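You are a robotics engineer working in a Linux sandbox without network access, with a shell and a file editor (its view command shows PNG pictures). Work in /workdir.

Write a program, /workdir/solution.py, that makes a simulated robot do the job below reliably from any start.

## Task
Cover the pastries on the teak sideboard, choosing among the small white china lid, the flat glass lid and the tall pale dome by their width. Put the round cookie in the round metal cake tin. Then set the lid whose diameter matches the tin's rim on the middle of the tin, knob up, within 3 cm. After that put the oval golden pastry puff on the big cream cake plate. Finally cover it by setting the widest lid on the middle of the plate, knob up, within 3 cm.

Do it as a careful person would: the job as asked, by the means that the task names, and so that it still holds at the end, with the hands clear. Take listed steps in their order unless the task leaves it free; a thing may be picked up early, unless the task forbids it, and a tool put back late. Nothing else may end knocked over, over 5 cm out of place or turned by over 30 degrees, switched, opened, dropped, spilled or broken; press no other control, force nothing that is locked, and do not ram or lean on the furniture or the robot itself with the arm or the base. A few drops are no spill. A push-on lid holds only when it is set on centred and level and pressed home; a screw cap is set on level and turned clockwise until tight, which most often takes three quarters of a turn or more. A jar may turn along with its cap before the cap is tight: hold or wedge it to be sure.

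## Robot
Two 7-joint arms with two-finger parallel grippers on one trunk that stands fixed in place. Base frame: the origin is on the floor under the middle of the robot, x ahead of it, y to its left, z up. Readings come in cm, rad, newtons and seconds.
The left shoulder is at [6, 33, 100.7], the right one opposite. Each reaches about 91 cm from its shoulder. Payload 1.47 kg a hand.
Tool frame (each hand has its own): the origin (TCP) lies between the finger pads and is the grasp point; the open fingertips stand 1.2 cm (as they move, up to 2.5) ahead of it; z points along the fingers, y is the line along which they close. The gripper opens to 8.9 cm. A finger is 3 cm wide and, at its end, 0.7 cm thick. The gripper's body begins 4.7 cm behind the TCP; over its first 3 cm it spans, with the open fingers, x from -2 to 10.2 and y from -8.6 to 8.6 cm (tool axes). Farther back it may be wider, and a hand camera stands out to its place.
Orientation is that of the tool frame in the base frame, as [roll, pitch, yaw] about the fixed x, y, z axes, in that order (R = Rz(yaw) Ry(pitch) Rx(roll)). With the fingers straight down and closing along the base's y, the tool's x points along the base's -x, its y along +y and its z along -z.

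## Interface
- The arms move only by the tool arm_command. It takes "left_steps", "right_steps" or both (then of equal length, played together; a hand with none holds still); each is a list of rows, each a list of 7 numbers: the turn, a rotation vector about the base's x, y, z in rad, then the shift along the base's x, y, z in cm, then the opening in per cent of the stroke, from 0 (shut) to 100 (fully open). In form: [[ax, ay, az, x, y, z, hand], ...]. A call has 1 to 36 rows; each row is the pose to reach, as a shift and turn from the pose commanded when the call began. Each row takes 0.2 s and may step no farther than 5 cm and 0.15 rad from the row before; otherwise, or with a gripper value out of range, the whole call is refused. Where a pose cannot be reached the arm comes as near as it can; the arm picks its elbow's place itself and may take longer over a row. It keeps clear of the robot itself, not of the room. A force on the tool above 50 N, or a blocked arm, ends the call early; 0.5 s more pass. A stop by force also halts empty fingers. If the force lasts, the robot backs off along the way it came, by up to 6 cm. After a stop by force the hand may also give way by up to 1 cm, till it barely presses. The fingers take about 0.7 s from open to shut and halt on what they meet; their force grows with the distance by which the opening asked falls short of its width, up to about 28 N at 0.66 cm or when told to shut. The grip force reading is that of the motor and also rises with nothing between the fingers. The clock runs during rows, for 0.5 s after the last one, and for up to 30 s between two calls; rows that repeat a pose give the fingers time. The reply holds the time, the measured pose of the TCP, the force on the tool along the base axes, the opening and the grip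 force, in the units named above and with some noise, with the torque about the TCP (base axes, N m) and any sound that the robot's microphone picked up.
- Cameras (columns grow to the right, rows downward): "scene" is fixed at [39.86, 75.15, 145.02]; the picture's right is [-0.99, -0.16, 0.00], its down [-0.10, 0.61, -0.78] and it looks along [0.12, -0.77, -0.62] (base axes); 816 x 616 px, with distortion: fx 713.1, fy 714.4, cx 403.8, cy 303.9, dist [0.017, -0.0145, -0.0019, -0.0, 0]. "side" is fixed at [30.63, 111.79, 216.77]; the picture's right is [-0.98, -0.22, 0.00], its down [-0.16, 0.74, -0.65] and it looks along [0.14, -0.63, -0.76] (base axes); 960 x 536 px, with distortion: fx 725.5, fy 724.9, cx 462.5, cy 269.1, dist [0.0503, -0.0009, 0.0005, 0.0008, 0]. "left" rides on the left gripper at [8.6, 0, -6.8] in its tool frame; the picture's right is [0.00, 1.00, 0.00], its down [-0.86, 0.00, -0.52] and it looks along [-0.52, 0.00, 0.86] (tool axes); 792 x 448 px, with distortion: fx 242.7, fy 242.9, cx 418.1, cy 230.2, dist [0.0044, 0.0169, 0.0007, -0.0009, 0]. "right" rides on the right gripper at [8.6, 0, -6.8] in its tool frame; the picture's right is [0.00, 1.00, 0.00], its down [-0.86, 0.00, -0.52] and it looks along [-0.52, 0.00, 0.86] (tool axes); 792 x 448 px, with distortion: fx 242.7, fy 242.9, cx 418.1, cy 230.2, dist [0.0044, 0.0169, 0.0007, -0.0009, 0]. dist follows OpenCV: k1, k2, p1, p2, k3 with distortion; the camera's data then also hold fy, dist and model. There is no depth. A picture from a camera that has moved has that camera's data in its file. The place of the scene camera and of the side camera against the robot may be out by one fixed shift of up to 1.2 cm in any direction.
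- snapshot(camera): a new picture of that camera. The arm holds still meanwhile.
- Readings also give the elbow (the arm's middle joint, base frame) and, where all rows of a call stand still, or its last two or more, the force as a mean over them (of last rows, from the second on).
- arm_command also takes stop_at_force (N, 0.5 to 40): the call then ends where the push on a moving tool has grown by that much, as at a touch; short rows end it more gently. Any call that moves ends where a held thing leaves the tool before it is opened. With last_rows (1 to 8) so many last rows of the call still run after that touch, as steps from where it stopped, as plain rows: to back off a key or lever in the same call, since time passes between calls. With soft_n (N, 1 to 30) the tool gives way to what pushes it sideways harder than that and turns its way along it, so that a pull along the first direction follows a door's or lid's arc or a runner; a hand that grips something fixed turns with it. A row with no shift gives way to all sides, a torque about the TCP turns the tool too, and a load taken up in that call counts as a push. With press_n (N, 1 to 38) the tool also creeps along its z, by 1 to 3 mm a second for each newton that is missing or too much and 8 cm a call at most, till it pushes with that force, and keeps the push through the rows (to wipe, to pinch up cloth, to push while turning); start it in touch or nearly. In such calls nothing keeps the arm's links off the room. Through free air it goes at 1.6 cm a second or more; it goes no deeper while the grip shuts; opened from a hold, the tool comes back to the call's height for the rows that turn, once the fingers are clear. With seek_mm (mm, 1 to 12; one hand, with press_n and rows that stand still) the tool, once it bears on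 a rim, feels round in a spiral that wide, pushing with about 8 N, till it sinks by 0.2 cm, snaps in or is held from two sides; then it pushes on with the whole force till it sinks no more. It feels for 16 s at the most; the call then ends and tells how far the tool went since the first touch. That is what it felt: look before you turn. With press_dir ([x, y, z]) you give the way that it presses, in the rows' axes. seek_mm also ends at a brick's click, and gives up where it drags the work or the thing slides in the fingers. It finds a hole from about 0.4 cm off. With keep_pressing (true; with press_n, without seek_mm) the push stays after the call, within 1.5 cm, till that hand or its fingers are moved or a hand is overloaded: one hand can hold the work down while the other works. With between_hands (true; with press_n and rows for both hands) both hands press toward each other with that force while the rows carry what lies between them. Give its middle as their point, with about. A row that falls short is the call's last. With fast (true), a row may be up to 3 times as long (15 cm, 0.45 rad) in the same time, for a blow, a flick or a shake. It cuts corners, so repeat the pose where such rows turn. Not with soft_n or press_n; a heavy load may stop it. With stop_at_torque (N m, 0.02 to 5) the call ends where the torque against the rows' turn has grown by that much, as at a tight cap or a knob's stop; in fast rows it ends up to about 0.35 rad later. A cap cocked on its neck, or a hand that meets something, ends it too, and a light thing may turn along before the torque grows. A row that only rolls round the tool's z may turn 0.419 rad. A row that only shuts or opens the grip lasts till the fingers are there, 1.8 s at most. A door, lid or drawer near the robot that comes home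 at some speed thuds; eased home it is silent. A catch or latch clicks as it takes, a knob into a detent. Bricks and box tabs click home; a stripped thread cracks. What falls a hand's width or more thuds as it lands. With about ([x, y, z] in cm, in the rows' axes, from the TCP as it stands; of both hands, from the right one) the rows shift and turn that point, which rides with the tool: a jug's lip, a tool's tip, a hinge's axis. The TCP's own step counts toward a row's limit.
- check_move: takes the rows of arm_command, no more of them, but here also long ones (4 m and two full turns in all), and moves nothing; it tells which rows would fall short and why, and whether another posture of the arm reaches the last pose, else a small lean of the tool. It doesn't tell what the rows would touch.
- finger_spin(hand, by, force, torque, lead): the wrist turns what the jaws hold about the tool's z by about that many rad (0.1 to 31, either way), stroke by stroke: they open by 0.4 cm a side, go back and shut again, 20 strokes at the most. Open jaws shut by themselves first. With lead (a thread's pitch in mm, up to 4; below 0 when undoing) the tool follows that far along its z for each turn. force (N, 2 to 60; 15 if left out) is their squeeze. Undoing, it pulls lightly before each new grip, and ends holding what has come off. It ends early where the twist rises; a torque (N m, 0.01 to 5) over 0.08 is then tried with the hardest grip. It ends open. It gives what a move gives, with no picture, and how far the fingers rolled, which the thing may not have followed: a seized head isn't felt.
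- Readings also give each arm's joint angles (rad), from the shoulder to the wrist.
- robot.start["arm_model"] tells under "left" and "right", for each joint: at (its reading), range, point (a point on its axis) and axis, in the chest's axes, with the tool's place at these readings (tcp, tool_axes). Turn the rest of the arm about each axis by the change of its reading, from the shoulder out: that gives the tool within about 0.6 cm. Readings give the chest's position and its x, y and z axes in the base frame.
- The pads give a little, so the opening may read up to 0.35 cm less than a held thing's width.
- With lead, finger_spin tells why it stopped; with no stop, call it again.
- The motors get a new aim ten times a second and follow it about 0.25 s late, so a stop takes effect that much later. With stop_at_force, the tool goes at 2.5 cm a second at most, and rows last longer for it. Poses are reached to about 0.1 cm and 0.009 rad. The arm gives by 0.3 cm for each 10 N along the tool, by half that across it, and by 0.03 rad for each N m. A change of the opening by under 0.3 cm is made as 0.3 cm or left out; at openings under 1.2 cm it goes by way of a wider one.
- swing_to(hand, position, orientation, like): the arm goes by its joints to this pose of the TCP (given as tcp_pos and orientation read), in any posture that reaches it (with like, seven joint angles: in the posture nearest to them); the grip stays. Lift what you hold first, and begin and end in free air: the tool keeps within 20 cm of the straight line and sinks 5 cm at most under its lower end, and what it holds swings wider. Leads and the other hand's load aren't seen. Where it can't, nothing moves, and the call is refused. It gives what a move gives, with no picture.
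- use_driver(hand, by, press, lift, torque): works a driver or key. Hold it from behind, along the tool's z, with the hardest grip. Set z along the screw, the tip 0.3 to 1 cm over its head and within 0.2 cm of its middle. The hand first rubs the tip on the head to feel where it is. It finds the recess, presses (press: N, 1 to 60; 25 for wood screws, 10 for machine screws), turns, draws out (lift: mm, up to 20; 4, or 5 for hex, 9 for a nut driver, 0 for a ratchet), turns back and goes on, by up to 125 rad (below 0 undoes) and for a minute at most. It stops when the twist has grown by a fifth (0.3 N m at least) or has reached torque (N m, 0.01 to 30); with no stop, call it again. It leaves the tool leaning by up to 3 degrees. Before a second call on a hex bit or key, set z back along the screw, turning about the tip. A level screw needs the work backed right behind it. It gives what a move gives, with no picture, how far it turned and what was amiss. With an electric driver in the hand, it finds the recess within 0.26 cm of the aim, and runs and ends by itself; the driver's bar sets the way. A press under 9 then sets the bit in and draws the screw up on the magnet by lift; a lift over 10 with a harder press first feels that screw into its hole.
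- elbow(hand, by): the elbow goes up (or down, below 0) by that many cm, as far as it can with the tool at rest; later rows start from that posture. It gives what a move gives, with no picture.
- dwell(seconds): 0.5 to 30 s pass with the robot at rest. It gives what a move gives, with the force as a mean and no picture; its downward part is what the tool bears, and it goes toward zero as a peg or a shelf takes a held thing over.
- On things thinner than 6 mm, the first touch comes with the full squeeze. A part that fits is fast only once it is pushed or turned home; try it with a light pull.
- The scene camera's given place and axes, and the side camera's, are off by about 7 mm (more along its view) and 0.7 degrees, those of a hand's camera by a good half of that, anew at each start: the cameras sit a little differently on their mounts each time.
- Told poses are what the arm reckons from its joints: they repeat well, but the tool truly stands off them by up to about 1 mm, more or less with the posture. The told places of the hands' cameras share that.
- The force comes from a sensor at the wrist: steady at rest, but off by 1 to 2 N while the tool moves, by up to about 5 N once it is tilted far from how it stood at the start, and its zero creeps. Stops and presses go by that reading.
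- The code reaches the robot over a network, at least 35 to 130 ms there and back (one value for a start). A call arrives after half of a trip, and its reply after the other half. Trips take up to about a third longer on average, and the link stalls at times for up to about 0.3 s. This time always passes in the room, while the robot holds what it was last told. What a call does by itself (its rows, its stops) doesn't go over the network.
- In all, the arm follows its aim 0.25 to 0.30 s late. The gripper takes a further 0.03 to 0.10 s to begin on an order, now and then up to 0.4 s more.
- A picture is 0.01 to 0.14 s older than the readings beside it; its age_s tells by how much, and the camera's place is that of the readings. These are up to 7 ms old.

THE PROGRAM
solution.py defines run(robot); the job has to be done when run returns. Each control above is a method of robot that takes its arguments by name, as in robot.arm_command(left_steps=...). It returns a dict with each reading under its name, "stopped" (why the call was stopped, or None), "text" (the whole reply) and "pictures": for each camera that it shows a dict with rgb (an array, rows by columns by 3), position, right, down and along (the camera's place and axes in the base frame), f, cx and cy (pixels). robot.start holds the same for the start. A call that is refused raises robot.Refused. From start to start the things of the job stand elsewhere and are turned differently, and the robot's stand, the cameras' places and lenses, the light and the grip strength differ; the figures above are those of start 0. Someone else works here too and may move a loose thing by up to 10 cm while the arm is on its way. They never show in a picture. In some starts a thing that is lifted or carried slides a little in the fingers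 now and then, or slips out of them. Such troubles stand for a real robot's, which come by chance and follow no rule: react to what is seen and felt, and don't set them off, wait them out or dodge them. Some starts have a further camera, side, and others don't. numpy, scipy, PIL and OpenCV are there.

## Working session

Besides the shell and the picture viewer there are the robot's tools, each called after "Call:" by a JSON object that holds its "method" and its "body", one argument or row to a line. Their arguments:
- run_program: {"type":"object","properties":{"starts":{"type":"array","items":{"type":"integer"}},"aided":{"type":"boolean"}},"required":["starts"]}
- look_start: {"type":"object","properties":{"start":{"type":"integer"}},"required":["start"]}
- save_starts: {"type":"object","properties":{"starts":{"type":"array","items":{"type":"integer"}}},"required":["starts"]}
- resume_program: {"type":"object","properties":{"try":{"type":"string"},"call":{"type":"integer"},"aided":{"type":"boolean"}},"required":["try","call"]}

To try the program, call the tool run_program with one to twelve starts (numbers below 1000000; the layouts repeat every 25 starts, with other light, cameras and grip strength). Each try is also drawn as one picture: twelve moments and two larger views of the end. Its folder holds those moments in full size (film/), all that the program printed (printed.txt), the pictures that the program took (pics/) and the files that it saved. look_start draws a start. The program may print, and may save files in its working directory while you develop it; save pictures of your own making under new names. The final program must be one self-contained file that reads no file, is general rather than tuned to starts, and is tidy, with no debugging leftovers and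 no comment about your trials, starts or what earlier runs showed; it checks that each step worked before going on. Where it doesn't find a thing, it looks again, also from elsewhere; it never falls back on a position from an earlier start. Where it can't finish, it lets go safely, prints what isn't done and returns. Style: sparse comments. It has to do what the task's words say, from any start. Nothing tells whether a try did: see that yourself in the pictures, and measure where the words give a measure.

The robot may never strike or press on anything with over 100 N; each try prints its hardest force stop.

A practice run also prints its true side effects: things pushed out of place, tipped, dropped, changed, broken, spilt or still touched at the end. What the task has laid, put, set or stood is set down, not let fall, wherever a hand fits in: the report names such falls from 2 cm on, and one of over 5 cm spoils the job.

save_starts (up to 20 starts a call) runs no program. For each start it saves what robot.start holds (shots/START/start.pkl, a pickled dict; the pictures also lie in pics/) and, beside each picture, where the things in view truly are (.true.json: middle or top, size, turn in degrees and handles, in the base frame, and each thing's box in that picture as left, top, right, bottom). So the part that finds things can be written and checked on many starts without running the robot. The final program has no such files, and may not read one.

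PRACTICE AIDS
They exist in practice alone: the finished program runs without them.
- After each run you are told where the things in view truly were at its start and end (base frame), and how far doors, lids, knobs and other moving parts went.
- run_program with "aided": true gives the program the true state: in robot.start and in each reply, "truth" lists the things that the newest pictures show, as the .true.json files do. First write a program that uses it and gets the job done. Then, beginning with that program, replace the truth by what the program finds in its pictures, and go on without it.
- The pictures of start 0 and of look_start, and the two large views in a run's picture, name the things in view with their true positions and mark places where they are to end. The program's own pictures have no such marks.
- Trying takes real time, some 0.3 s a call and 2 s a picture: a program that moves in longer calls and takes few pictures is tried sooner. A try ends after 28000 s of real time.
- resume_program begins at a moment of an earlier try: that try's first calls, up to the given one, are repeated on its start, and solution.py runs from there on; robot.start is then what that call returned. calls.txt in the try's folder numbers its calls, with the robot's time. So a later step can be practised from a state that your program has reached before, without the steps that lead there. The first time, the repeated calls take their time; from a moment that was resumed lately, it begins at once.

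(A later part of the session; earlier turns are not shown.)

```bash
cd /workdir; ls; cat build.sh; wc -l src/*; diff -r src bak/src_093 && echo same
```

```text
__pycache__
around.sh
ba.pkl
ba1.py
ba2.py
bak
build.sh
camz.py
carve.py
chk.py
chk2.py
chk3.py
ck.sh
ckcmp.py
ckfake.py
ckg.py
cls.py
corner.py
data.py
dbg.py
deep.py
dg.sh
ev1.pkl
ev1.py
ev2.py
ev3.py
expc.py
expd.py
fake.py
fin.py
fin2.py
fp.py
fp2.py
fq.sh
holds.py
kn.py
lib_dev.py
lm.py
lm2.py
m.png
m2.png
mkdrop.py
mont.py
moved.py
ortho.py
ortho2.py
ov.py
parts
pics
pl.py
probe.py
puffm.sh
r1.txt
r2.txt
realmoves.py
replay.py
rm1.py
rm2.py
rp.py
runs
shots
slat1.py
slides.py
slips.py
solution.py
src
start0
sub.py
sv.py
sw10.py
sw11.py
tin1.py
tin2.py
tr.sh
up10.py
upmap.py
upmap2.py
upmap3.py
v
wb.py
#!/bin/bash
cd /workdir/src; cat a_model.py b_view.py c_motion.py c_sight.py d_job.py > ../solution.py
for p in "$@"; do cat $p.py >> ../solution.py; done
cd ..; python -m py_compile solution.py && wc -l solution.py
  326 src/a_model.py
   71 src/aided.py
   21 src/aided_tail.py
  112 src/b_view.py
  156 src/c_motion.py
  206 src/c_sight.py
  444 src/d_job.py
   65 src/dev.py
   11 src/exp1.py
   28 src/exp10.py
   33 src/exp11.py
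   15 src/exp12.py
   42 src/exp2.py
   28 src/exp3.py
   11 src/exp4.py
   18 src/exp5.py
   25 src/exp6.py
   27 src/exp7.py
   18 src/exp8.py
   18 src/exp9.py
   24 src/inject.py
    1 src/noside.py
 1700 total
Only in src: exp12.py
```

```bash
cd /workdir; cat src/d_job.py
```

```text
@dataclass
class Grip:
    hand: str
    thing: Thing
    heading: float
    tilt: float
    roll: float
    shy: float          # from 0 for a deep grip to 1 for the very fingertips
    swing: float        # turn between taking and setting down
    short: float        # how far short of the middle it is set down, to spare reach
    aside: np.ndarray   # shift of the hover pose
    path: list          # shifts and tips by which the thing is drawn out

    def __post_init__(self):
        self.facing = self.heading + np.arctan(np.tan(self.roll) * np.sin(self.tilt))     # of the pads, seen from above
        self.span = self.thing.span(self.facing)

    def pose(self, base, tip=0):
        return tipped(self.level(base, self.heading), base, np.add(self.thing.lean, tip))

    def level(self, base, heading):
        return grip_pose(self.thing, base, self.roll, self.tilt, heading, self.span, self.shy)

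    def hover(self):
        return backed_off(self.pose(self.thing.at), 6, 4) + self.aside

    def drawn_out(self):
        return [self.pose(self.thing.at + shift, tip) for shift, tip in self.path]

    def shaky(self):
        return self.span > 2.2 * self.thing.pinch[1] or abs(self.roll) > 0.15 or self.shy > 0.4


class Job(Sight):
    def __init__(self, robot):
        super().__init__(robot)
        self.mishaps, self.trail, self.shifted = [], [], []
        self.undone = ["cookie into the tin", "matching lid on the tin", "puff onto the plate", "widest lid on the plate"]

    def in_place(self, thing, vessel):
        if thing.lost or vessel.lost:
            return False
        off = thing.at - vessel.seat(thing)
        room = 2.0 if thing.knob else vessel.radius - thing.radius if vessel.height > 3 else 4.0
        return np.hypot(*off[:2]) < room and abs(off[2]) < 1 and np.hypot(*thing.lean) < 0.15

    def arch(self, thing, start, goal):
        """Heights over the straight way, at the SHARES, at which the thing clears what is beneath even if it slides in the fingers."""
        if goal[2] == TOP:
            return 1.2 * SHARES
        solids = self.solids(thing)[len(FURNITURE):] * [1, 1, 1, 1, 1, 1, 1, 0]
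        points = np.linspace(start, goal + 0 * start, 41, axis=-2)
        beneath = np.stack([level < thing.radius + 1.5 for level, _ in self.room.gaps(points, solids)], -1)
        ground = np.where(beneath, solids[:, 2] + solids[:, 5], TOP + 0.8).max(-1)
        steps = maximum_filter1d(ground, 11, mode="nearest") - points[..., 2]
        clearance = (2.6 if thing.knob else 1.6) + thing.radius * np.sin(np.hypot(*thing.lean))
        return np.concatenate([steps[..., ::5], ground[..., -1:] - goal[2]], -1) + clearance

    def way_out(self, thing, goal):
        """Shifts of the thing's base, and how it is tipped there, by which it is drawn out from what hems it in.

        A lid under the blind cannot be lifted far, so its near edge is raised to pass over the plate's rim.
        """
        solids, raised, start = self.solids(thing), 1.05 * UP[:3], thing.at + 2.6 * UP[:3]
        if goal[2] == TOP:
            return [(0 * raised if thing.knob else raised, 0)]

        def under_blind(places):
            return self.room.from_base(places)[..., 0] + thing.radius - FURNITURE[0, 0]

        roofed = thing.height < 3 and under_blind(start) > 0
        fixed = np.arange(len(solids)) < len(FURNITURE)
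        bottoms, tops = solids[:, 2] - solids[:, 5], solids[:, 2] + solids[:, 5]
        beside = (tops > start[2] - (0.6 if roofed else 2.4)) & (bottoms < start[2] + thing.height)
        above = fixed & (bottoms < start[2] + thing.height + 10)
        if thing.flat() or any(level < thing.radius - 1 for level, _ in self.room.gaps(thing.at, solids[beside & ~fixed])):
            return [(raised, 0), (start - thing.at, 0)]

        def places(trials):
            return start + bundle(trials[..., ::2], trials[..., 1::2], 0)

        def cost(trials):
            stops = np.concatenate([places(0 * trials[:, :2]), places(trials), np.tile(goal, (len(trials), 1, 1))], 1)
            points = np.linspace(stops[:, 1:], stops[:, :-1], 10, endpoint=False, axis=2)
            gaps = np.stack([level for level, _ in self.room.gaps(points, solids)], -1) - thing.radius
            close = np.maximum(0, 2.5 - gaps) ** 2 + 10 * np.maximum(0, 0.5 - gaps)
            tight = close[:, :2][..., beside].reshape(len(trials), 20, -1)
            cramped = (np.maximum(0, [[6], [14]] - (gaps[:, :2, 0][..., above] + thing.radius)) * [[0.6], [0.25]]) ** 2
            brink = np.maximum(0, thing.radius + 5 - self.room.from_base(stops[:, 1:3])[..., 0]) ** 2
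            return ((tight.max(1) + tight.mean(1)).sum(1) + 3 * close[:, 1, 0][:, above].sum(1) + cramped.sum((1, 2))
                    + close[:, 2][..., above].max(1).sum(1) + 0.4 * self.arch(thing, stops[:, 2], goal).mean(1)
                    + 0.5 * brink.sum(1) + 0.15 * np.linalg.norm(np.diff(stops[:, :3], axis=1), axis=-1).sum(1))

        stops = places(search(cost, [-5, -5, -18, -18], [5, 5, 18, 18], usual=0, size=256, rounds=6)[0])
        tips = roofed * np.clip(0.22 - 0.04 * under_blind(stops), 0, 0.3)
        shifts = stops - thing.at + np.outer(thing.radius * np.sin(tips), UP[:3])
        return [(raised, 0), *zip(shifts, np.outer(tips, self.room.turn[:2, 1])), (shifts[-1], 0)]

    def way_over(self, grip, pose, start, goal):
        """From a pose that holds the thing at `start`: the poses along its arch, on the goal, and drawn back."""
        toward = (self.arms[grip.hand].points[0] - goal) * [1, 1, 0]
        down = grip.level(goal + np.multiply.outer(grip.short, toward / np.linalg.norm(toward)), grip.heading + grip.swing)
        way = [pose + share * (down - pose) + rise * UP for share, rise in zip(SHARES, self.arch(grip.thing, start, goal))]
        return [*way, down, backed_off(down, 5, 5)]

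    def plan_grip(self, hand, thing, goal, path, size):
        """The best way for this hand to take the thing and to set it down, with its cost."""
        solids = np.r_[self.solids(thing), self.parked(other(hand))]
        easy, here = self.bearing(hand, thing.at), self.pose(hand)
        tilts, roll, liking = ((0, 1.35), 0, 0.8) if thing.knob else ((-0.65, 1.0), 0.25, 0)
        if thing.flat():
            tilts, roll = (-0.5, 0.5), 0

        def grips(trials):
            return Grip(hand, thing, *trials.T[:6], bundle(*trials.T[6:], 0, 0, 0, 0), path)

        def cost(trials):
            grip = grips(trials)
            keys = [grip.hover(), grip.pose(thing.at), *grip.drawn_out()]
            keys += self.way_over(grip, keys[-1], thing.at + path[-1][0], goal)
            length, width = thing.pinch[:2]
            slant = (length ** 2 - width ** 2) * np.sin(2 * (grip.facing - thing.yaw)) * 2 / grip.span ** 2
            by_corners = (thing.flat() and goal[2] > TOP) * ramp(np.abs(grip.tilt), 0.11, 0.19)
            unease = ((8 if thing.knob else 20 if roll else 150) * (grip.tilt - liking) ** 2 + 30 * by_corners + 300 * grip.roll ** 2
                      + np.abs(grip.swing) + 6 * grip.short ** 2 + 0.15 * (grip.aside ** 2).sum(-1) + np.abs(grip.heading - here[5])
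                      + 100 * slant ** 2 + 8 * (grip.span - 2 * width) + 20 * grip.shy + 8 * self.screened(thing, eye_of(keys[0])))
            return self.strain(hand, np.stack(keys, 1), thing.opening(grip.facing), solids, True, thing.margin) + unease

        best, value = search(cost, [easy - 3, tilts[0], -roll, 0, -1.7, 0, -5, -5],
                             [easy + 3, tilts[1], roll, bool(thing.knob), 1.7, thing.leeway(), 5, 5],
                             [easy if thing.knob else np.nan, np.nan, np.nan, 0, self.bearing(hand, goal) - easy, 0, 0, 0], size, rounds=6)
        return grips(best), value

    def choose_grip(self, thing, goal):
        """Plan for the hand at work; search harder, and for the other hand, while no good plan is found."""
        plans, path = [], self.way_out(thing, goal)
        for hand, size, good in ((self.hand, 96, 25), (other(self.hand), 96, 40), (self.hand, 400, 60), (other(self.hand), 400, 0)):
            grip, value = self.plan_grip(hand, thing, goal, path, size)
            plans.append((value + 12 * (hand != self.hand) + 20 * self.mishaps.count((hand, thing)), value, grip))
            rank, value, grip = min(plans, key=lambda plan: plan[0])
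            if rank < good:
                break
        return grip, value

    def clearing(self, thing):
        """The most open spot nearby to which the thing could slide; for a flat one, where a hand can stand upright."""
        solids, shares = self.solids(thing), np.linspace(0, 1, 8)[:, None]
        standing = (solids[:, 2] - solids[:, 5] < thing.at[2] + thing.height) & (solids[:, 2] + solids[:, 5] > thing.at[2] + 0.5)

        def crowding(trials):
            places = thing.at + shares * bundle(*trials.T[:2], 0)[:, None]
            gaps = np.stack([level for level, _ in self.room.gaps(places, solids)], -1)
            scrape = np.maximum(0, np.minimum(gaps[:, 0], thing.radius + 1) - gaps.min(1))[:, standing]
            brink = np.maximum(0, thing.radius + 3.5 - self.room.from_base(places[:, -1])[:, 0])
            cost = (np.maximum(0, thing.radius + 8 - gaps[:, -1]) ** 2).sum(1) + 100 * (scrape.sum(1) + brink)
            if thing.flat():
                upright = grip_pose(thing, places[:, -1], 0, 0.1, trials[:, 2], thing.span(0), 0)[:, None]
                cost += 2 * np.min([self.strain(hand, upright, thing.opening(0), solids, lead_in=True) for hand in HANDS], 0, initial=40)
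            return cost + np.linalg.norm(trials[:, :2], axis=1)

        return np.append(thing.at[:2] + search(crowding, [-12, -12, -2.5], [12, 12, 2.5], size=192)[0][:2], TOP)

    def plan_slide(self, thing, goal):
        """The hand, and the poses by which its shut fingertips come down on the thing's top and slide it toward the goal.

        A knob that stands between two slats of the blind shows that the fingers fit there too; it follows the slats out.
        """
        solids, spot, out = self.solids(thing), thing.at + [0, 0, thing.height], np.zeros(6)
        if thing.knob:
            (depth, along, _), halves = self.room.from_base(thing.at), FURNITURE[[0, 0]]
            halves[0, 3], halves[1, 2] = along - thing.knob[0], along + thing.knob[0]
            solids, spot = np.r_[self.room.boxes(halves), solids[1:]], thing.at + self.room.turn @ [-0.6, 0, thing.knob[1]]
            out[:3] = max(0, depth + thing.knob[0] - FURNITURE[0, 0]) * self.room.turn @ [-1, -0.2, 0]
        rest = np.r_[(goal - thing.at)[:2], 0, 0, 0, 0] - out

        def poses(trials):
            tilt, heading, share = trials.T
            touch = backed_off(bundle(*spot, 0, tilt, heading), fingertip(0), 0)
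            touch[:, :3] += 1.5 * np.sign(tilt)[:, None] * tool_axes(touch)[..., 0]
            end = touch + out + np.outer(share, rest)
            return np.stack([backed_off(touch, 6, 2), backed_off(touch, 1.5, 1.5), touch + 1.3 * UP, touch,
                             touch + out, end, backed_off(end, 4, 4)], 1)

        def cost(hand, trials):
            askew = bool(thing.knob) * (trials[:, 1] - self.room.heading)
            return (self.strain(hand, poses(trials), 0, np.r_[solids, self.parked(other(hand))], True)
                    + 50 * askew ** 2 + 15 * (1 - trials[:, 2]) + 15 * (hand != self.hand))

        plans = {hand: search(lambda trials: cost(hand, trials), [-0.9, -3.6, 0.3], [1.3, 3.6, 1], rounds=6) for hand in HANDS}
        hand = min(HANDS, key=lambda hand: plans[hand][1])
        if plans[hand][1] > 1.5 * HOPELESS:
            raise Stuck(f"the {thing.name} is out of reach")
        return hand, poses(plans[hand][0][None])[0]

    def draw_out(self, thing, goal):
        """Slide a low thing that the fingers cannot get round into the open."""
        place, (hand, keys) = thing.at, self.plan_slide(thing, goal)
        self.take_up(hand)
        self.asked[hand] = 0
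        self.travel(hand, keys[0])
        self.look_again(thing, self.view(hand))
        if thing.lost or np.linalg.norm(thing.at - place) > 1:
            return
        _, near, above, touch, out, end, _ = keys + np.r_[thing.at - place, 0, 0, 0]
        if self.move(hand, [near, above, touch - UP], stride=0.4, stop_at_force=3) and abs(self.pose(hand)[2] - touch[2]) < 0.8:
            pose, press = self.pose(hand), 12 if thing.knob else 3
            self.move(hand, [pose] * 4 + [pose + out - touch, pose + end - touch], stride=0.4, press_n=press, press_dir=[0, 0, -1])
            thing.at = thing.at + (end - touch)[:3]
        self.move(hand, [self.pose(hand) + 1.3 * UP, backed_off(self.pose(hand), 5, 3)])

    def approach(self, grip):
        """Bring the open fingers round the thing, looking at each stage; False if anything there has moved."""
        hand, thing = grip.hand, grip.thing
        place, yaw = thing.at, thing.yaw
        self.take_up(hand)
        self.asked[hand] = float(thing.opening(grip.facing))
        self.travel(hand, grip.hover())
        views = self.views()
        self.look_again(thing, views[0])

        def undisturbed(leeway):
            turned = thing.oval and abs(wrap(2 * (thing.yaw - yaw))) > 0.45
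            return not thing.lost and not turned and np.linalg.norm(thing.at - place) < leeway

        if self.check_others(thing, views) > 1 or not undisturbed(1.2):
            return False
        clear = not self.move(hand, backed_off(grip.pose(thing.at), 2, 1), stop_at_force=8)
        self.look_again(thing, self.view(hand))
        if clear and undisturbed(1.5):
            place, clear = thing.at, self.settle(grip)
            views = self.views()
            self.check_others(thing, views)
            if self.check(thing, views[:1]) < 0.7 and clear:
                thing.at = place
                return True
        if not clear:
            self.mishaps.append((hand, thing))
            thing.margin = min(thing.margin + 0.3, 0.6)
        self.move(hand, backed_off(self.pose(hand), 4, 4))
        return False

    def settle(self, grip):
        """Lower the fingers round the thing; for a flat one, so far that they rest on the top once they are closed."""
        hand, thing = grip.hand, grip.thing
        pose = grip.pose(thing.at)
        if not thing.flat():
            self.move(hand, [backed_off(pose, 2, 1), pose], stride=0.5, stop_at_force=5)
            return np.linalg.norm((self.pose(hand) - pose)[:3]) < 0.4
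        growth = fingertip(grip.span) - fingertip(self.gap(hand))
        self.move(hand, [backed_off(pose, 2, 1), pose + 0.8 * UP], stride=0.5, stop_at_force=5)
        self.move(hand, pose - 0.7 * UP, stride=0.2, stop_at_force=3)
        touch = self.pose(hand)
        return touch[2] < pose[2] - growth + 0.45 and not self.move(hand, touch + (growth - 0.14) * UP)

    def holds(self, grip):
        return 1.1 * grip.thing.pinch[1] < self.gap(grip.hand) < grip.span + 0.8 and self.squeeze(grip.hand) > 1.6

    def pinch(self, grip):
        """Close on a brittle pastry until it is held with about 10 N.

        Each step aims straight at a firm hold, since jaws that stall at a feeble touch may snap shut.
        """
        hand, thing = grip.hand, grip.thing
        gap = thing.span(grip.facing) + 0.1
        while gap > 1.1 * thing.pinch[1]:
            self.set_gap(hand, gap)
            force = self.squeeze(hand)
            if force > 5.5:
                return
            step = (JAW_STEP + thing.give * gap) * (1 - force / 8)
            if step < JAW_STEP:
                self.set_gap(hand, gap + 0.8)     # a fine step needs a run-up
            gap -= step

    def carry(self, grip, keys, stride):
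        """Take the held thing through the key poses, noting the way, and go on if it only shifts in the fingers."""
        hand, way = grip.hand, between(np.vstack([self.pose(grip.hand), keys]), stride, 0.13)
        while len(way):
            stopped = self.move(hand, way, stride=1.2 * stride)
            passed = self.nearest(hand, way) + 1 if stopped else len(way)
            self.trail, way = [*self.trail, *way[:passed]], way[passed:]
            if self.holds(grip) and self.squeeze(hand) < 3:
                self.set_gap(hand, self.asked[hand] - JAW_STEP)
            if not self.holds(grip):
                raise Stuck(f"the {grip.thing.name} slipped out")
            if stopped and "left the tool" not in stopped:
                raise Stuck(stopped)
        grip.thing.at = self.held_at(grip)

    def lift(self, grip):
        self.held, self.trail = grip, [self.pose(grip.hand)]
        if grip.thing.knob:
            self.set_gap(grip.hand, 0)
        else:
            self.pinch(grip)
        if not self.holds(grip):
            raise Stuck(f"the fingers missed the {grip.thing.name}")
        keys = grip.drawn_out()
        self.carry(grip, keys[:1], 0.5)
        self.carry(grip, keys, 1.5)

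    def cross(self, grip, goal):
        """Carry the held thing to just over the goal, turning as suits best now; gives the height for setting it down."""
        solids, pose, start = self.solids(grip.thing), self.pose(grip.hand), self.held_at(grip)
        turned = pose[5] - grip.heading

        def cost(trials):
            grip.swing, grip.short = trials.T
            keys = np.stack(self.way_over(grip, pose, start, goal), 1)
            return self.strain(grip.hand, keys, grip.span + 1, solids) + np.abs(grip.swing - turned) + 6 * grip.short ** 2

        (grip.swing, grip.short), value = search(cost, [turned - 1.7, 0], [turned + 1.7, grip.thing.leeway()], size=32)
        if value > HOPELESS:
            raise Stuck(f"the place for the {grip.thing.name} is out of reach")
        *way, down, _ = self.way_over(grip, pose, start, goal)
        if grip.thing.flat() and abs(grip.tilt) > 0.15:     # held by the pads' corners, it is not kept waiting high up
            way.append(np.minimum(way[-1], down + 2.4 * UP))
        self.carry(grip, way, 3)
        return down[2]

    def deliver(self, grip, vessel):
        for _ in range(4):
            level = self.cross(grip, vessel.seat(grip.thing))
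            if self.check(vessel, self.views()) < 0.8 and self.lower(grip, level):
                return
        vessel.lost = True
        raise Stuck(f"the {grip.thing.name} does not come to rest on the {vessel.name}")

    def lower(self, grip, level):
        """Go down until the held thing is borne; False if that is not felt with the hand at about this level.

        With a flat thing the hand stops just short, since fingertips that land tighten their grip.
        """
        hand, flat, (force, creep) = grip.hand, grip.thing.flat(), (4.5, 0.2) if grip.thing.knob else (2, 0.07)
        for height, stride, push in ((1.8, 0.5, force + 2.5), (0.45, 2.5 * creep, force + 0.5), (0.25 if flat else -1, creep, force)):
            pose = self.pose(hand)
            touched = self.move(hand, pose + (level + height - pose[2]) * UP, stride=stride, stop_at_force=push)
            if not self.holds(grip):
                return True
        return (touched or flat) and self.pose(hand)[2] < level + 1.6

    def release(self):
        grip, self.held = self.held, None
        hand, thing = grip.hand, grip.thing
        thing.yaw += self.pose(hand)[5] - grip.heading
        thing.at, thing.lean, thing.lost, thing.fell = self.held_at(grip), (0, 0), True, not self.holds(grip)
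        self.set_gap(hand, max(self.gap(hand), 2 * thing.pinch[1]) + (2.0 if thing.knob else 1.0))
        pose = self.pose(hand)
        self.move(hand, [backed_off(pose, 2, 1), backed_off(pose, 5, 5)])

    def held_at(self, grip):
        pose = self.pose(grip.hand)
        return pose[:3] - grip_pose(grip.thing, np.zeros(3), *pose[3:], grip.span, grip.shy)[:3]

    def put_back(self):
        """After a mishap: take what is still held back along its way, and set it down where it was."""
        grip = self.held
        if self.holds(grip):
            self.move(grip.hand, [*self.trail[:0:-1], self.trail[0] + 1.8 * UP], stride=1.5)
            self.lower(grip, self.trail[0][2])
        self.release()

    def try_once(self, thing, vessel):
        """Carry the thing to the vessel or, if it cannot be held well where it lies, only into the open."""
        goal, direct, solids = vessel.seat(thing), True, self.solids(thing)
        grip, cost = self.choose_grip(thing, goal)
        awkward = (grip.shaky() or thing.flat() and cost > 40) and self.shifted.count(thing) < 2
        if (awkward or cost > HOPELESS) and thing.at[2] < TOP + 1.5:
            spot = self.clearing(thing)
            if np.linalg.norm(spot - thing.at) > 2:
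                shifting, shifting_cost = self.choose_grip(thing, spot)
                if cost > HOPELESS or shifting_cost < cost + 30:
                    goal, direct, grip, cost = spot, False, shifting, shifting_cost
        if cost > HOPELESS:
            if direct or thing.height > 3:
                raise Stuck(f"the {thing.name} is out of reach")
            self.draw_out(thing, goal)
        elif self.approach(grip):
            if np.abs(self.solids(thing) - solids).max() > 1:
                grip.path = self.way_out(thing, goal)
            self.lift(grip)
            if direct:
                self.deliver(grip, vessel)
            else:
                self.lower(grip, self.cross(grip, goal))
                self.shifted.append(thing)
            self.release()

    def bring(self, thing, vessel):
        """Put the thing in or on the vessel, and see that it is there. If it fell there, it is set down anew."""
        for tries_left in range(11, -1, -1):
            for item in (vessel, thing):
                if item.lost and not self.seek(item):
                    raise Stuck(f"the {item.name} is nowhere to be seen")
            if self.in_place(thing, vessel) and not (thing.fell and tries_left > 3):
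                return
            if not tries_left:
                raise Stuck(f"the {thing.name} could not be brought to the {vessel.name}")
            try:
                self.try_once(thing, vessel)
            except Stuck as trouble:
                print(f"Trying again: {trouble}")
                self.mishaps.append((self.hand, thing))
                if self.held:
                    self.put_back()
                else:
                    self.seek(thing)
            views = self.views()
            thing.lost = not self.find(thing, views)
            if not thing.lost:
                self.check(thing, views[:1])     # the hand's camera is the nearest, and has the last word
            self.check_others(thing, views)

    def do(self):
        self.survey()
        cookie, puff, tin, plate, *lids = self.things
        lids = [lid for lid in lids if lid.width]
        if len(lids) < 2 or not tin.width:
            raise Stuck("the tin and the lids could not be measured")
        fitting, widest = min(lids, key=lambda lid: abs(lid.width - tin.width)), max(lids, key=lambda lid: lid.width)
        if fitting is widest or abs(fitting.width - tin.width) > 2:
            raise Stuck("no lid of the tin's width is to be seen")
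        steps = [(cookie, tin), (fitting, tin), (puff, plate), (widest, plate)]
        for thing, vessel in steps:
            self.bring(thing, vessel)
            self.undone.pop(0)
        self.undone = ["the last check of both lids"]
        self.watch(self.room.to_base(MIDDLE), 38)
        views = self.views()
        for lid, vessel in steps[1::2]:
            lid.lost = not self.find(lid, views)
            self.bring(lid, vessel)


def run(robot):
    job = Job(robot)
    try:
        job.do()
    except (Stuck, robot.Refused) as trouble:
        if job.held:
            job.put_back()
        print(f"Stopped: {trouble}. Not done: {'; '.join(job.undone)}.")
```

```bash
cd /workdir; cat src/a_model.py
```

```text
"""Cookie into the tin, the matching lid on the tin, puff onto the plate, the widest lid over it.

Lengths are in cm, in the base frame. A pose is [x, y, z, roll, tilt, heading]: heading is where the
camera's side of the hand faces, tilt swings the fingers from straight down toward that heading.
"""
from dataclasses import dataclass

import cv2
import numpy as np
from scipy.ndimage import maximum_filter1d
from scipy.spatial.transform import Rotation

HANDS = ("left", "right")
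STROKE = 8.88
JAW_STEP = 0.35     # the smallest that the jaws make well
TOP = 83.0
UP = np.array([0.0, 0, 1, 0, 0, 0])
CAMERA = np.array([8.6, 0, -6.8])     # in the tool's axes
HOPELESS = 150.0
SEEN = 0.35
SHARES = np.r_[0:9, 8] / 8     # of a carry's way; at its end the hand sinks straight down
MIDDLE = np.array([19, 35, TOP])
HOMES = {"left": np.array([27.0, 35, 113]), "right": np.array([27.0, -35, 113])}

# What the arms keep out of, as spans of depth behind the sideboard's front edge, of distance left of
# the oven's side, and of height.
FURNITURE = np.array([
    [36.9, 55, -60, 150, 87.3, 230],   # blind
    [1, 41, -55, 0.5, 83, 120],        # oven
    [-2, 3, -55, 6.7, 109, 119],       # its handle and the towel that hangs over it
    [-5, 2.5, -55, 2.7, 103, 119],
    [0.5, 33.5, -55, 2.2, 111, 120.5],
    [12, 33, 77, 90, 83, 95],          # drinking glasses
    [26, 33, 69.5, 77, 83, 95],
    [0, 45, 88, 150, 83, 145],         # covered appliance
])

# Edges to be matched in pictures: both ends, and the way out of the surface that ends there. Those of the
# room are given as above; those of a finger in the tool's axes, from the middle of its pad's tip.
LANDMARKS = {
    "wood": [[1.5, 2, 83, 1.5, 40, 83, -1, 0, 0], [1.5, 45, 83, 1.5, 84, 83, -1, 0, 0],     # front edge
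             [3.7, -60, 0, 3.3, 120, 0, -3, 0, 0], [4, -0.5, 83, 20, -0.5, 83, 0, -1, 0]],  # foot, foot of the oven
    "black": [[37.5, 0, 97, 37.3, 0, 110, 1, 0, 0]],                                        # back of the oven
    "pink": [[6, 0.3, 112.7, 31, 0.3, 112.3, 0, 0, -1]],                                    # towel
    "blue": [[12.4, 90.2, 83.2, 4.1, 95.1, 83.2, -0.6, -0.8, 0], [13.5, 90, 85, 15.2, 90, 103, 1, 0, 0]],  # cover
}
FINGER = [[-1.28, -0.04, -3.14, -1.28, -0.04, -0.54, 0, -1, 0], [-0.88, 0.04, -0.04, 1.22, 0.04, -0.04, 0, -1, 0],
          [1.42, 0.15, -0.02, 1.42, 0.55, -0.02, 0, 0, 1], [1.62, 0.7, -0.54, 1.62, 0.7, -1.74, 0, 1, 0]]


class Stuck(Exception):
    """A step cannot go on as it was planned."""


@dataclass(eq=False)
class Thing:
    name: str
    colour: str
    rings: tuple            # level circles that outline it: (shift along its length, radius, height)
    radius: float
    height: float           # without the knob
    knob: tuple = None      # radius, top
    floor: float = None     # of a vessel
    pinch: tuple = None     # half length and half width of the part to hold, its height, lowest fingertip
    give: float = 0.0       # share of its width by which it yields to a firm hold
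    oval: bool = False
    at: np.ndarray = None   # middle of its base
    yaw: float = 0.0
    lean: tuple = (0, 0)    # rotation vector about the middle of its base
    width: float = None     # as measured
    lost: bool = True       # its place is not to be trusted
    fell: bool = False      # it last left the fingers by slipping
    margin: float = 0.0     # least clearance on the way to it; it grows with each bump

    def solids(self):
        x, y, z = self.at
        hollow = 0 if self.floor is None else self.radius - (0.8 if self.height > 3 else 3)
        parts = [[x, y, z + self.height / 2, 0, 0, self.height / 2, self.radius, hollow]]
        if self.knob:
            parts.append([x, y, z + self.knob[1] / 2, 0, 0, self.knob[1] / 2, self.knob[0], 0])
        return parts

    def flat(self):
        """Whether it can be held only by fingertips that rest on the top."""
        return self.pinch[3] == 0

    def tumbled(self):
        """Whether it is a lid that may lie anyhow."""
        return bool(self.fell and self.knob)

    def state(self):
        return np.array([*self.at, self.yaw, *self.lean, 1])

    def settle(self, state):
        self.at, self.yaw, self.lean, self.lost = state[:3], state[3], tuple(state[4:6]), False

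    def seat(self, thing):
        """Where another thing's base lies once it is in or on the middle of this one."""
        return self.at + [0, 0, self.floor if self.floor and thing.radius < self.radius - 1.5 else self.height]

    def leeway(self):
        """How far off a vessel's middle it may be set on purpose."""
        return 1.2 if self.knob else 2.5

    def span(self, heading):
        """Width between fingers that close across this heading."""
        skew = heading - self.yaw
        return 2 * np.hypot(self.pinch[0] * np.sin(skew), self.pinch[1] * np.cos(skew))

    def opening(self, heading):
        return np.minimum(self.span(heading) + (2.4 if self.knob else 1.6), STROKE)


def known_things():
    puff = ((0, 2.08, 1.38), (1.2, 1.95, 1.38), (-1.2, 1.95, 1.38), (2.2, 1.48, 1.38), (-2.2, 1.48, 1.38),
            (1, 1.58, 2.1), (-1, 1.58, 2.1), (1, 1.58, 0.4), (-1, 1.58, 0.4))
    dome = ((0, 10.4, 0), (0, 10.22, 4), (0, 9.92, 8), (0, 8.45, 10.5))
    return (
        Thing("cookie", "golden", ((0, 2.45, 0.22), (0, 2.03, 0.9)), 2.5, 0.9, pinch=(2.45, 2.45, 0.13, 0), give=0.01),
        Thing("puff", "golden", puff, 3.4, 2.5, pinch=(3.4, 1.9, 1.25, 0.2), give=0.085, oval=True),
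        Thing("tin", "grey", ((0, 9.03, 5.9),), 9.0, 6, floor=0.3),
        Thing("plate", "pale", ((0, 13.9, 1.4),), 13.0, 1.8, floor=1.1),
        Thing("china lid", "pale", ((0, 4.15, 0.25),), 4.05, 1.5, knob=(0.9, 3), pinch=(0.9, 0.9, 2.5, 1.5)),
        Thing("glass lid", "grey", ((0, 9.3, 0.35),), 8.9, 0.6, knob=(1.75, 4.4), pinch=(1.75, 1.75, 3.85, 2.55)),
        Thing("dome", "pale", dome, 10.3, 10.6, knob=(1.2, 13.1), pinch=(1.2, 1.2, 12.4, 10.95)),
    )


def wrap(angle):
    return (angle + np.pi) % (2 * np.pi) - np.pi


def bundle(*parts):
    return np.stack(np.broadcast_arrays(*parts), -1).astype(float)


def tool_axes(pose):
    (cr, ct, ch), (sr, st, sh) = (np.moveaxis(f(pose[..., 3:]), -1, 0) for f in (np.cos, np.sin))
    x, y, z = bundle(ct * ch, ct * sh, st), bundle(sh, -ch, 0), bundle(st * ch, st * sh, -ct)
    cr, sr = cr[..., None], sr[..., None]
    return np.stack([x, cr * y + sr * z, cr * z - sr * y], -1)


def eye_of(pose):
    return pose[..., :3] + tool_axes(pose) @ CAMERA


def fingertip(gap):
    """How far the fingertips stand ahead of the TCP."""
    return np.sqrt(5.5 ** 2 - (gap / 2 - 0.89) ** 2) - 3


def grip_pose(thing, base, roll, tilt, heading, span, shy):
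    """Pose that holds a thing, `span` wide, with its base at `base`: in the middle of the slanted pads or, if shy, at their tips."""
    pose = bundle(0, 0, 0, roll, tilt, heading)
    x, y, z = np.moveaxis(tool_axes(pose), -1, 0)
    level, lowest = thing.pinch[2:]
    depth, slope = level - lowest, np.tan(np.abs(tilt) + 1e-6)
    half = np.minimum(depth / slope + depth * slope, 3 / np.cos(tilt)) / 2
    from_corner = half - depth * slope + shy * (half - 0.45)
    ahead = np.sign(tilt) * (1.5 * np.cos(tilt) - from_corner)
    rise = 1.5 * np.abs(x[..., 2]) + (span / 2 + 0.7) * np.abs(y[..., 2]) - depth
    tips, across = bundle(ahead * np.cos(heading), ahead * np.sin(heading), rise), bundle(np.sin(heading), -np.cos(heading), 0)
    tips -= across * ((tips * y).sum(-1) / (across * y).sum(-1))[..., None]
    pose[..., :3] = base + [0, 0, level] + tips - z * fingertip(np.asarray(span))[..., None]
    return pose


def tipping(lean):
    lean = np.asarray(lean, float)
    return Rotation.from_rotvec(bundle(lean[..., 0], lean[..., 1], 0)).as_matrix()


def tipped(pose, about, lean):
    turn = tipping(lean)
    x, y, _ = np.moveaxis(turn @ tool_axes(pose), -1, 0)
    tilt, heading = np.arcsin(x[..., 2]), pose[..., 5] + wrap(np.arctan2(x[..., 1], x[..., 0]) - pose[..., 5])
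    roll = np.arcsin(np.clip(-y[..., 2] / np.cos(tilt), -1, 1))
    return np.concatenate([about + (pose[..., :3] - about) @ turn.T, bundle(roll, tilt, heading)], -1)


def backed_off(pose, back, up):
    return pose + up * UP - back * np.concatenate([tool_axes(pose)[..., 2], 0 * pose[..., :3]], -1)


def between(keys, stride, turn):
    """Evenly spaced poses from each key pose [..., key, pose] to the next, without the first."""
    legs = []
    for a, b in zip(np.moveaxis(keys, -2, 0), np.moveaxis(keys, -2, 0)[1:]):
        shift, swing = np.linalg.norm((b - a)[..., :3], axis=-1), np.linalg.norm((b - a)[..., 3:], axis=-1)
        count = max(1, int(np.ceil(max(shift.max() / stride, swing.max() / turn))))
        legs += [a + (b - a) * step / count for step in range(1, count + 1)]
    return np.stack(legs, -2)


def search(cost, low, high, usual=np.nan, size=128, rounds=4):
    """Minimise a batched cost over a box, sampling first near the usual values and then round the best trials."""
    rng = np.random.default_rng(0)
    low, high = np.array(low, float), np.array(high, float)
    trials = rng.uniform(low, high, (2 * size, len(low)))
    trials += np.nan_to_num(usual - trials) * np.linspace(1, 0, 2 * size)[:, None] ** 0.5
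    for shrink in 7 * 1.7 ** np.arange(rounds):
        costs = cost(trials)
        best = trials[np.argsort(costs)[:size // 8]]
        noise = rng.normal(size=(size, len(low))) * (high - low) / shrink * (rng.random((size, len(low))) < 0.6)
        parents = (len(best) * rng.random(size) ** 2).astype(int)
        trials = np.r_[best[:4], np.clip(best[parents] + noise, low, high)]
    return best[0], costs.min()


def peaks(trials, costs, count, apart):
    """The best trials that lie well apart from each other."""
    found = []
    while len(found) < count and np.isfinite(costs).any():
        found.append(trials[costs.argmin()])
        costs = np.where(np.linalg.norm((trials - found[-1])[:, :len(apart)] / apart, axis=1) < 1, np.inf, costs)
    return found


class Room:
    """The sideboard's frame. Solids are [x, y, z, half depth, half length, half height, radius, hollow]."""

    def __init__(self, x, y, heading):
        self.corner, self.heading = np.array([x, y, 0.0]), heading
        self.turn = Rotation.from_euler("z", heading).as_matrix()
        self.furniture = self.boxes(FURNITURE)

    def boxes(self, spans):
        middle, half = (spans[:, 1::2] + spans[:, ::2]) / 2, (spans[:, 1::2] - spans[:, ::2]) / 2
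        return np.c_[self.to_base(middle), half, np.zeros((len(half), 2))]

    def to_base(self, points):
        return np.asarray(points, float) @ self.turn.T + self.corner

    def from_base(self, points):
        return (points - self.corner) @ self.turn

    def gaps(self, points, solids):
        """Level and upright distances of the points from each solid in turn."""
        u, v, w = np.moveaxis(self.from_base(points), -1, 0).astype(np.float32, order="C")
        for x, y, z, depth, length, height, radius, hollow in np.c_[self.from_base(solids[:, :3]), solids[:, 3:]].tolist():
            if radius:
                away = np.sqrt((u - x) ** 2 + (v - y) ** 2)
                level = np.maximum(away - radius, hollow - away) if hollow else away - radius
            else:
                level = outside(np.abs(u - x) - depth, np.abs(v - y) - length)
            yield level, np.abs(w - z) - height


def outside(a, b):
    return np.sqrt(np.maximum(a, 0) ** 2 + np.maximum(b, 0) ** 2) + np.minimum(np.maximum(a, b), 0)


class Arm:
    """Kinematics of one arm, for batches of joint angles, and its bulk as spheres."""

    def __init__(self, start, hand):
        model, chest = start["arm_model"][hand], np.array(start["chest axes"]).T
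        self.side = 1 if hand == "left" else -1
        self.rest, self.limits = np.array(model["at"]), np.array(model["range"]) + [0.08, -0.08]
        self.limits[3] = 0.38, 2.6     # the elbow, from stretched to as far folded as it is driven
        self.points = np.array(model["point"]) @ chest.T + start["chest position"]
        self.axes = np.array(model["axis"]) @ chest.T
        self.axes /= np.linalg.norm(self.axes, axis=1, keepdims=True)
        self.tcp = chest @ model["tcp"] + start["chest position"]
        self.tool = Rotation.from_matrix(chest @ np.array(model["tool_axes"]).T).as_matrix()
        self.reach = sum(np.linalg.norm(np.diff(self.points[[0, 3, 5]], axis=0), axis=1))
        self.skews = np.array([np.cross(np.eye(3), axis) for axis in self.axes])

    def forward(self, joints):
        """TCP, tool axes, and a point and the axis of each joint."""
        angle = (joints - self.rest)[..., None, None]
        turns = np.eye(3) + np.sin(angle) * self.skews + (1 - np.cos(angle)) * (self.skews @ self.skews)
        for j in range(1, 7):
            turns[:, j] = turns[:, j - 1] @ turns[:, j]
        links = np.einsum("njab,jb->nja", turns, np.diff(np.r_[self.points, [self.tcp]], axis=0))
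        ends = self.points[0] + np.cumsum(links, 1)
        return ends[:, 6], turns[:, 6] @ self.tool, ends - links, np.einsum("njab,jb->nja", turns, self.axes)

    def follow(self, joints, poses):
        """Track paths [path, step, pose] by least joint motion, as the arm does; gives frames and misses."""
        joints = np.tile(joints, (len(poses), 1))
        frame, frames, misses = self.forward(joints), [], []
        for place, aim in zip(poses[..., :3].swapaxes(0, 1), tool_axes(poses).swapaxes(0, 1)):
            for tries in range(5):
                twist = aim @ frame[1].swapaxes(1, 2)
                error = np.c_[place - frame[0], 12.5 * (twist - twist.swapaxes(1, 2))[:, [2, 0, 1], [1, 2, 0]]]
                miss = np.linalg.norm(error, axis=1)
                busy = (miss > 0.05) & (miss < (np.inf if tries < 2 else 3))
                if tries == 4 or not busy.any():
                    break
                tcp, _, points, axes = (part[busy] for part in frame)
                jacobian = np.concatenate([np.cross(axes, tcp[:, None] - points), 25 * axes], 2)
                normal = jacobian.swapaxes(1, 2) @ jacobian + (0.5 + 3 * miss[busy, None, None]) * np.eye(6)
                change = (jacobian @ np.linalg.solve(normal, error[busy, :, None]))[..., 0]
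                change /= np.maximum(1, np.abs(change).max(1, keepdims=True) / 0.4)
                joints[busy] = np.clip(joints[busy] + change, *self.limits.T)
                for part, new in zip(frame, self.forward(joints[busy])):
                    part[busy] = new
            frames.append([part.copy() for part in frame])
            misses.append(miss)
        return [np.stack(part, 1) for part in zip(*frames)], np.stack(misses, 1)

    def spheres(self, frame, gap):
        """Middles [..., sphere, xyz] and radii of spheres that cover the fingers, hand and links."""
        tcp, tool, points, axes = frame
        half, tip = np.asarray(gap, float) / 2, fingertip(gap)
        hand = [(x, side * y, z, r) for side in (-1, 1) for x, y, z, r in (
            (1.05, half + 0.3, tip - 0.25, 0.6), (-1.05, half + 0.3, tip - 0.25, 0.6),
            (0.6, half + 0.5, tip - 2.3, 0.9), (-0.6, half + 0.5, tip - 2.3, 0.9), (0, half + 0.9, tip - 4, 1.4),
            (0, half + 2.5, tip - 6.1, 1.7), (0, half / 2 + 3, tip / 2 - 7.5, 1.6), (0, 3, -7.8, 2.6),
            (0, 2, -10.5, 3.7), (-4.6, 1.2, -10.5, 1.9))]
        hand += [(8.9, 0, -7.5, 2), (6, 0, -9.3, 1.2), (-3.6, 0, -13, 2.8)]
        hand += [(0, 0, -back, 4.3) for back in (14, 18, 22, 26)]
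        local = np.stack([bundle(x, y, z + 0 * half) for x, y, z, _ in hand], -2)
        elbow, fore, wrist = points[..., 3, :], points[..., 4, :], points[..., 5, :]
        along = axes[..., 4, :] * np.sign(((elbow - fore) * axes[..., 4, :]).sum(-1, keepdims=True))
        bulge = 7 * self.side * axes[..., 5, :]
        links = [(wrist + share * bulge, 4.7) for share in (-0.4, 0.3, 1)]
        links += [(fore + back * along + share * bulge, 4.7) for back, share in
                  ((5, 0.95), (10, 0.6), (14, 0.25), (18, 0), (23, 0), (28, 0))]
        links += [(elbow + shift * axes[..., 3, :], 6) for shift in (-6, 0, 6)]
        links += [(points[..., 0, :] * (1 - share) + points[..., 2, :] * share, 6) for share in (0, 0.35, 0.7)]
        middles = np.concatenate([tcp[..., None, :] + local @ tool.swapaxes(-1, -2),
                                  np.stack([middle for middle, _ in links], -2)], -2)
        return middles, np.array([part[-1] for part in hand + links])
```

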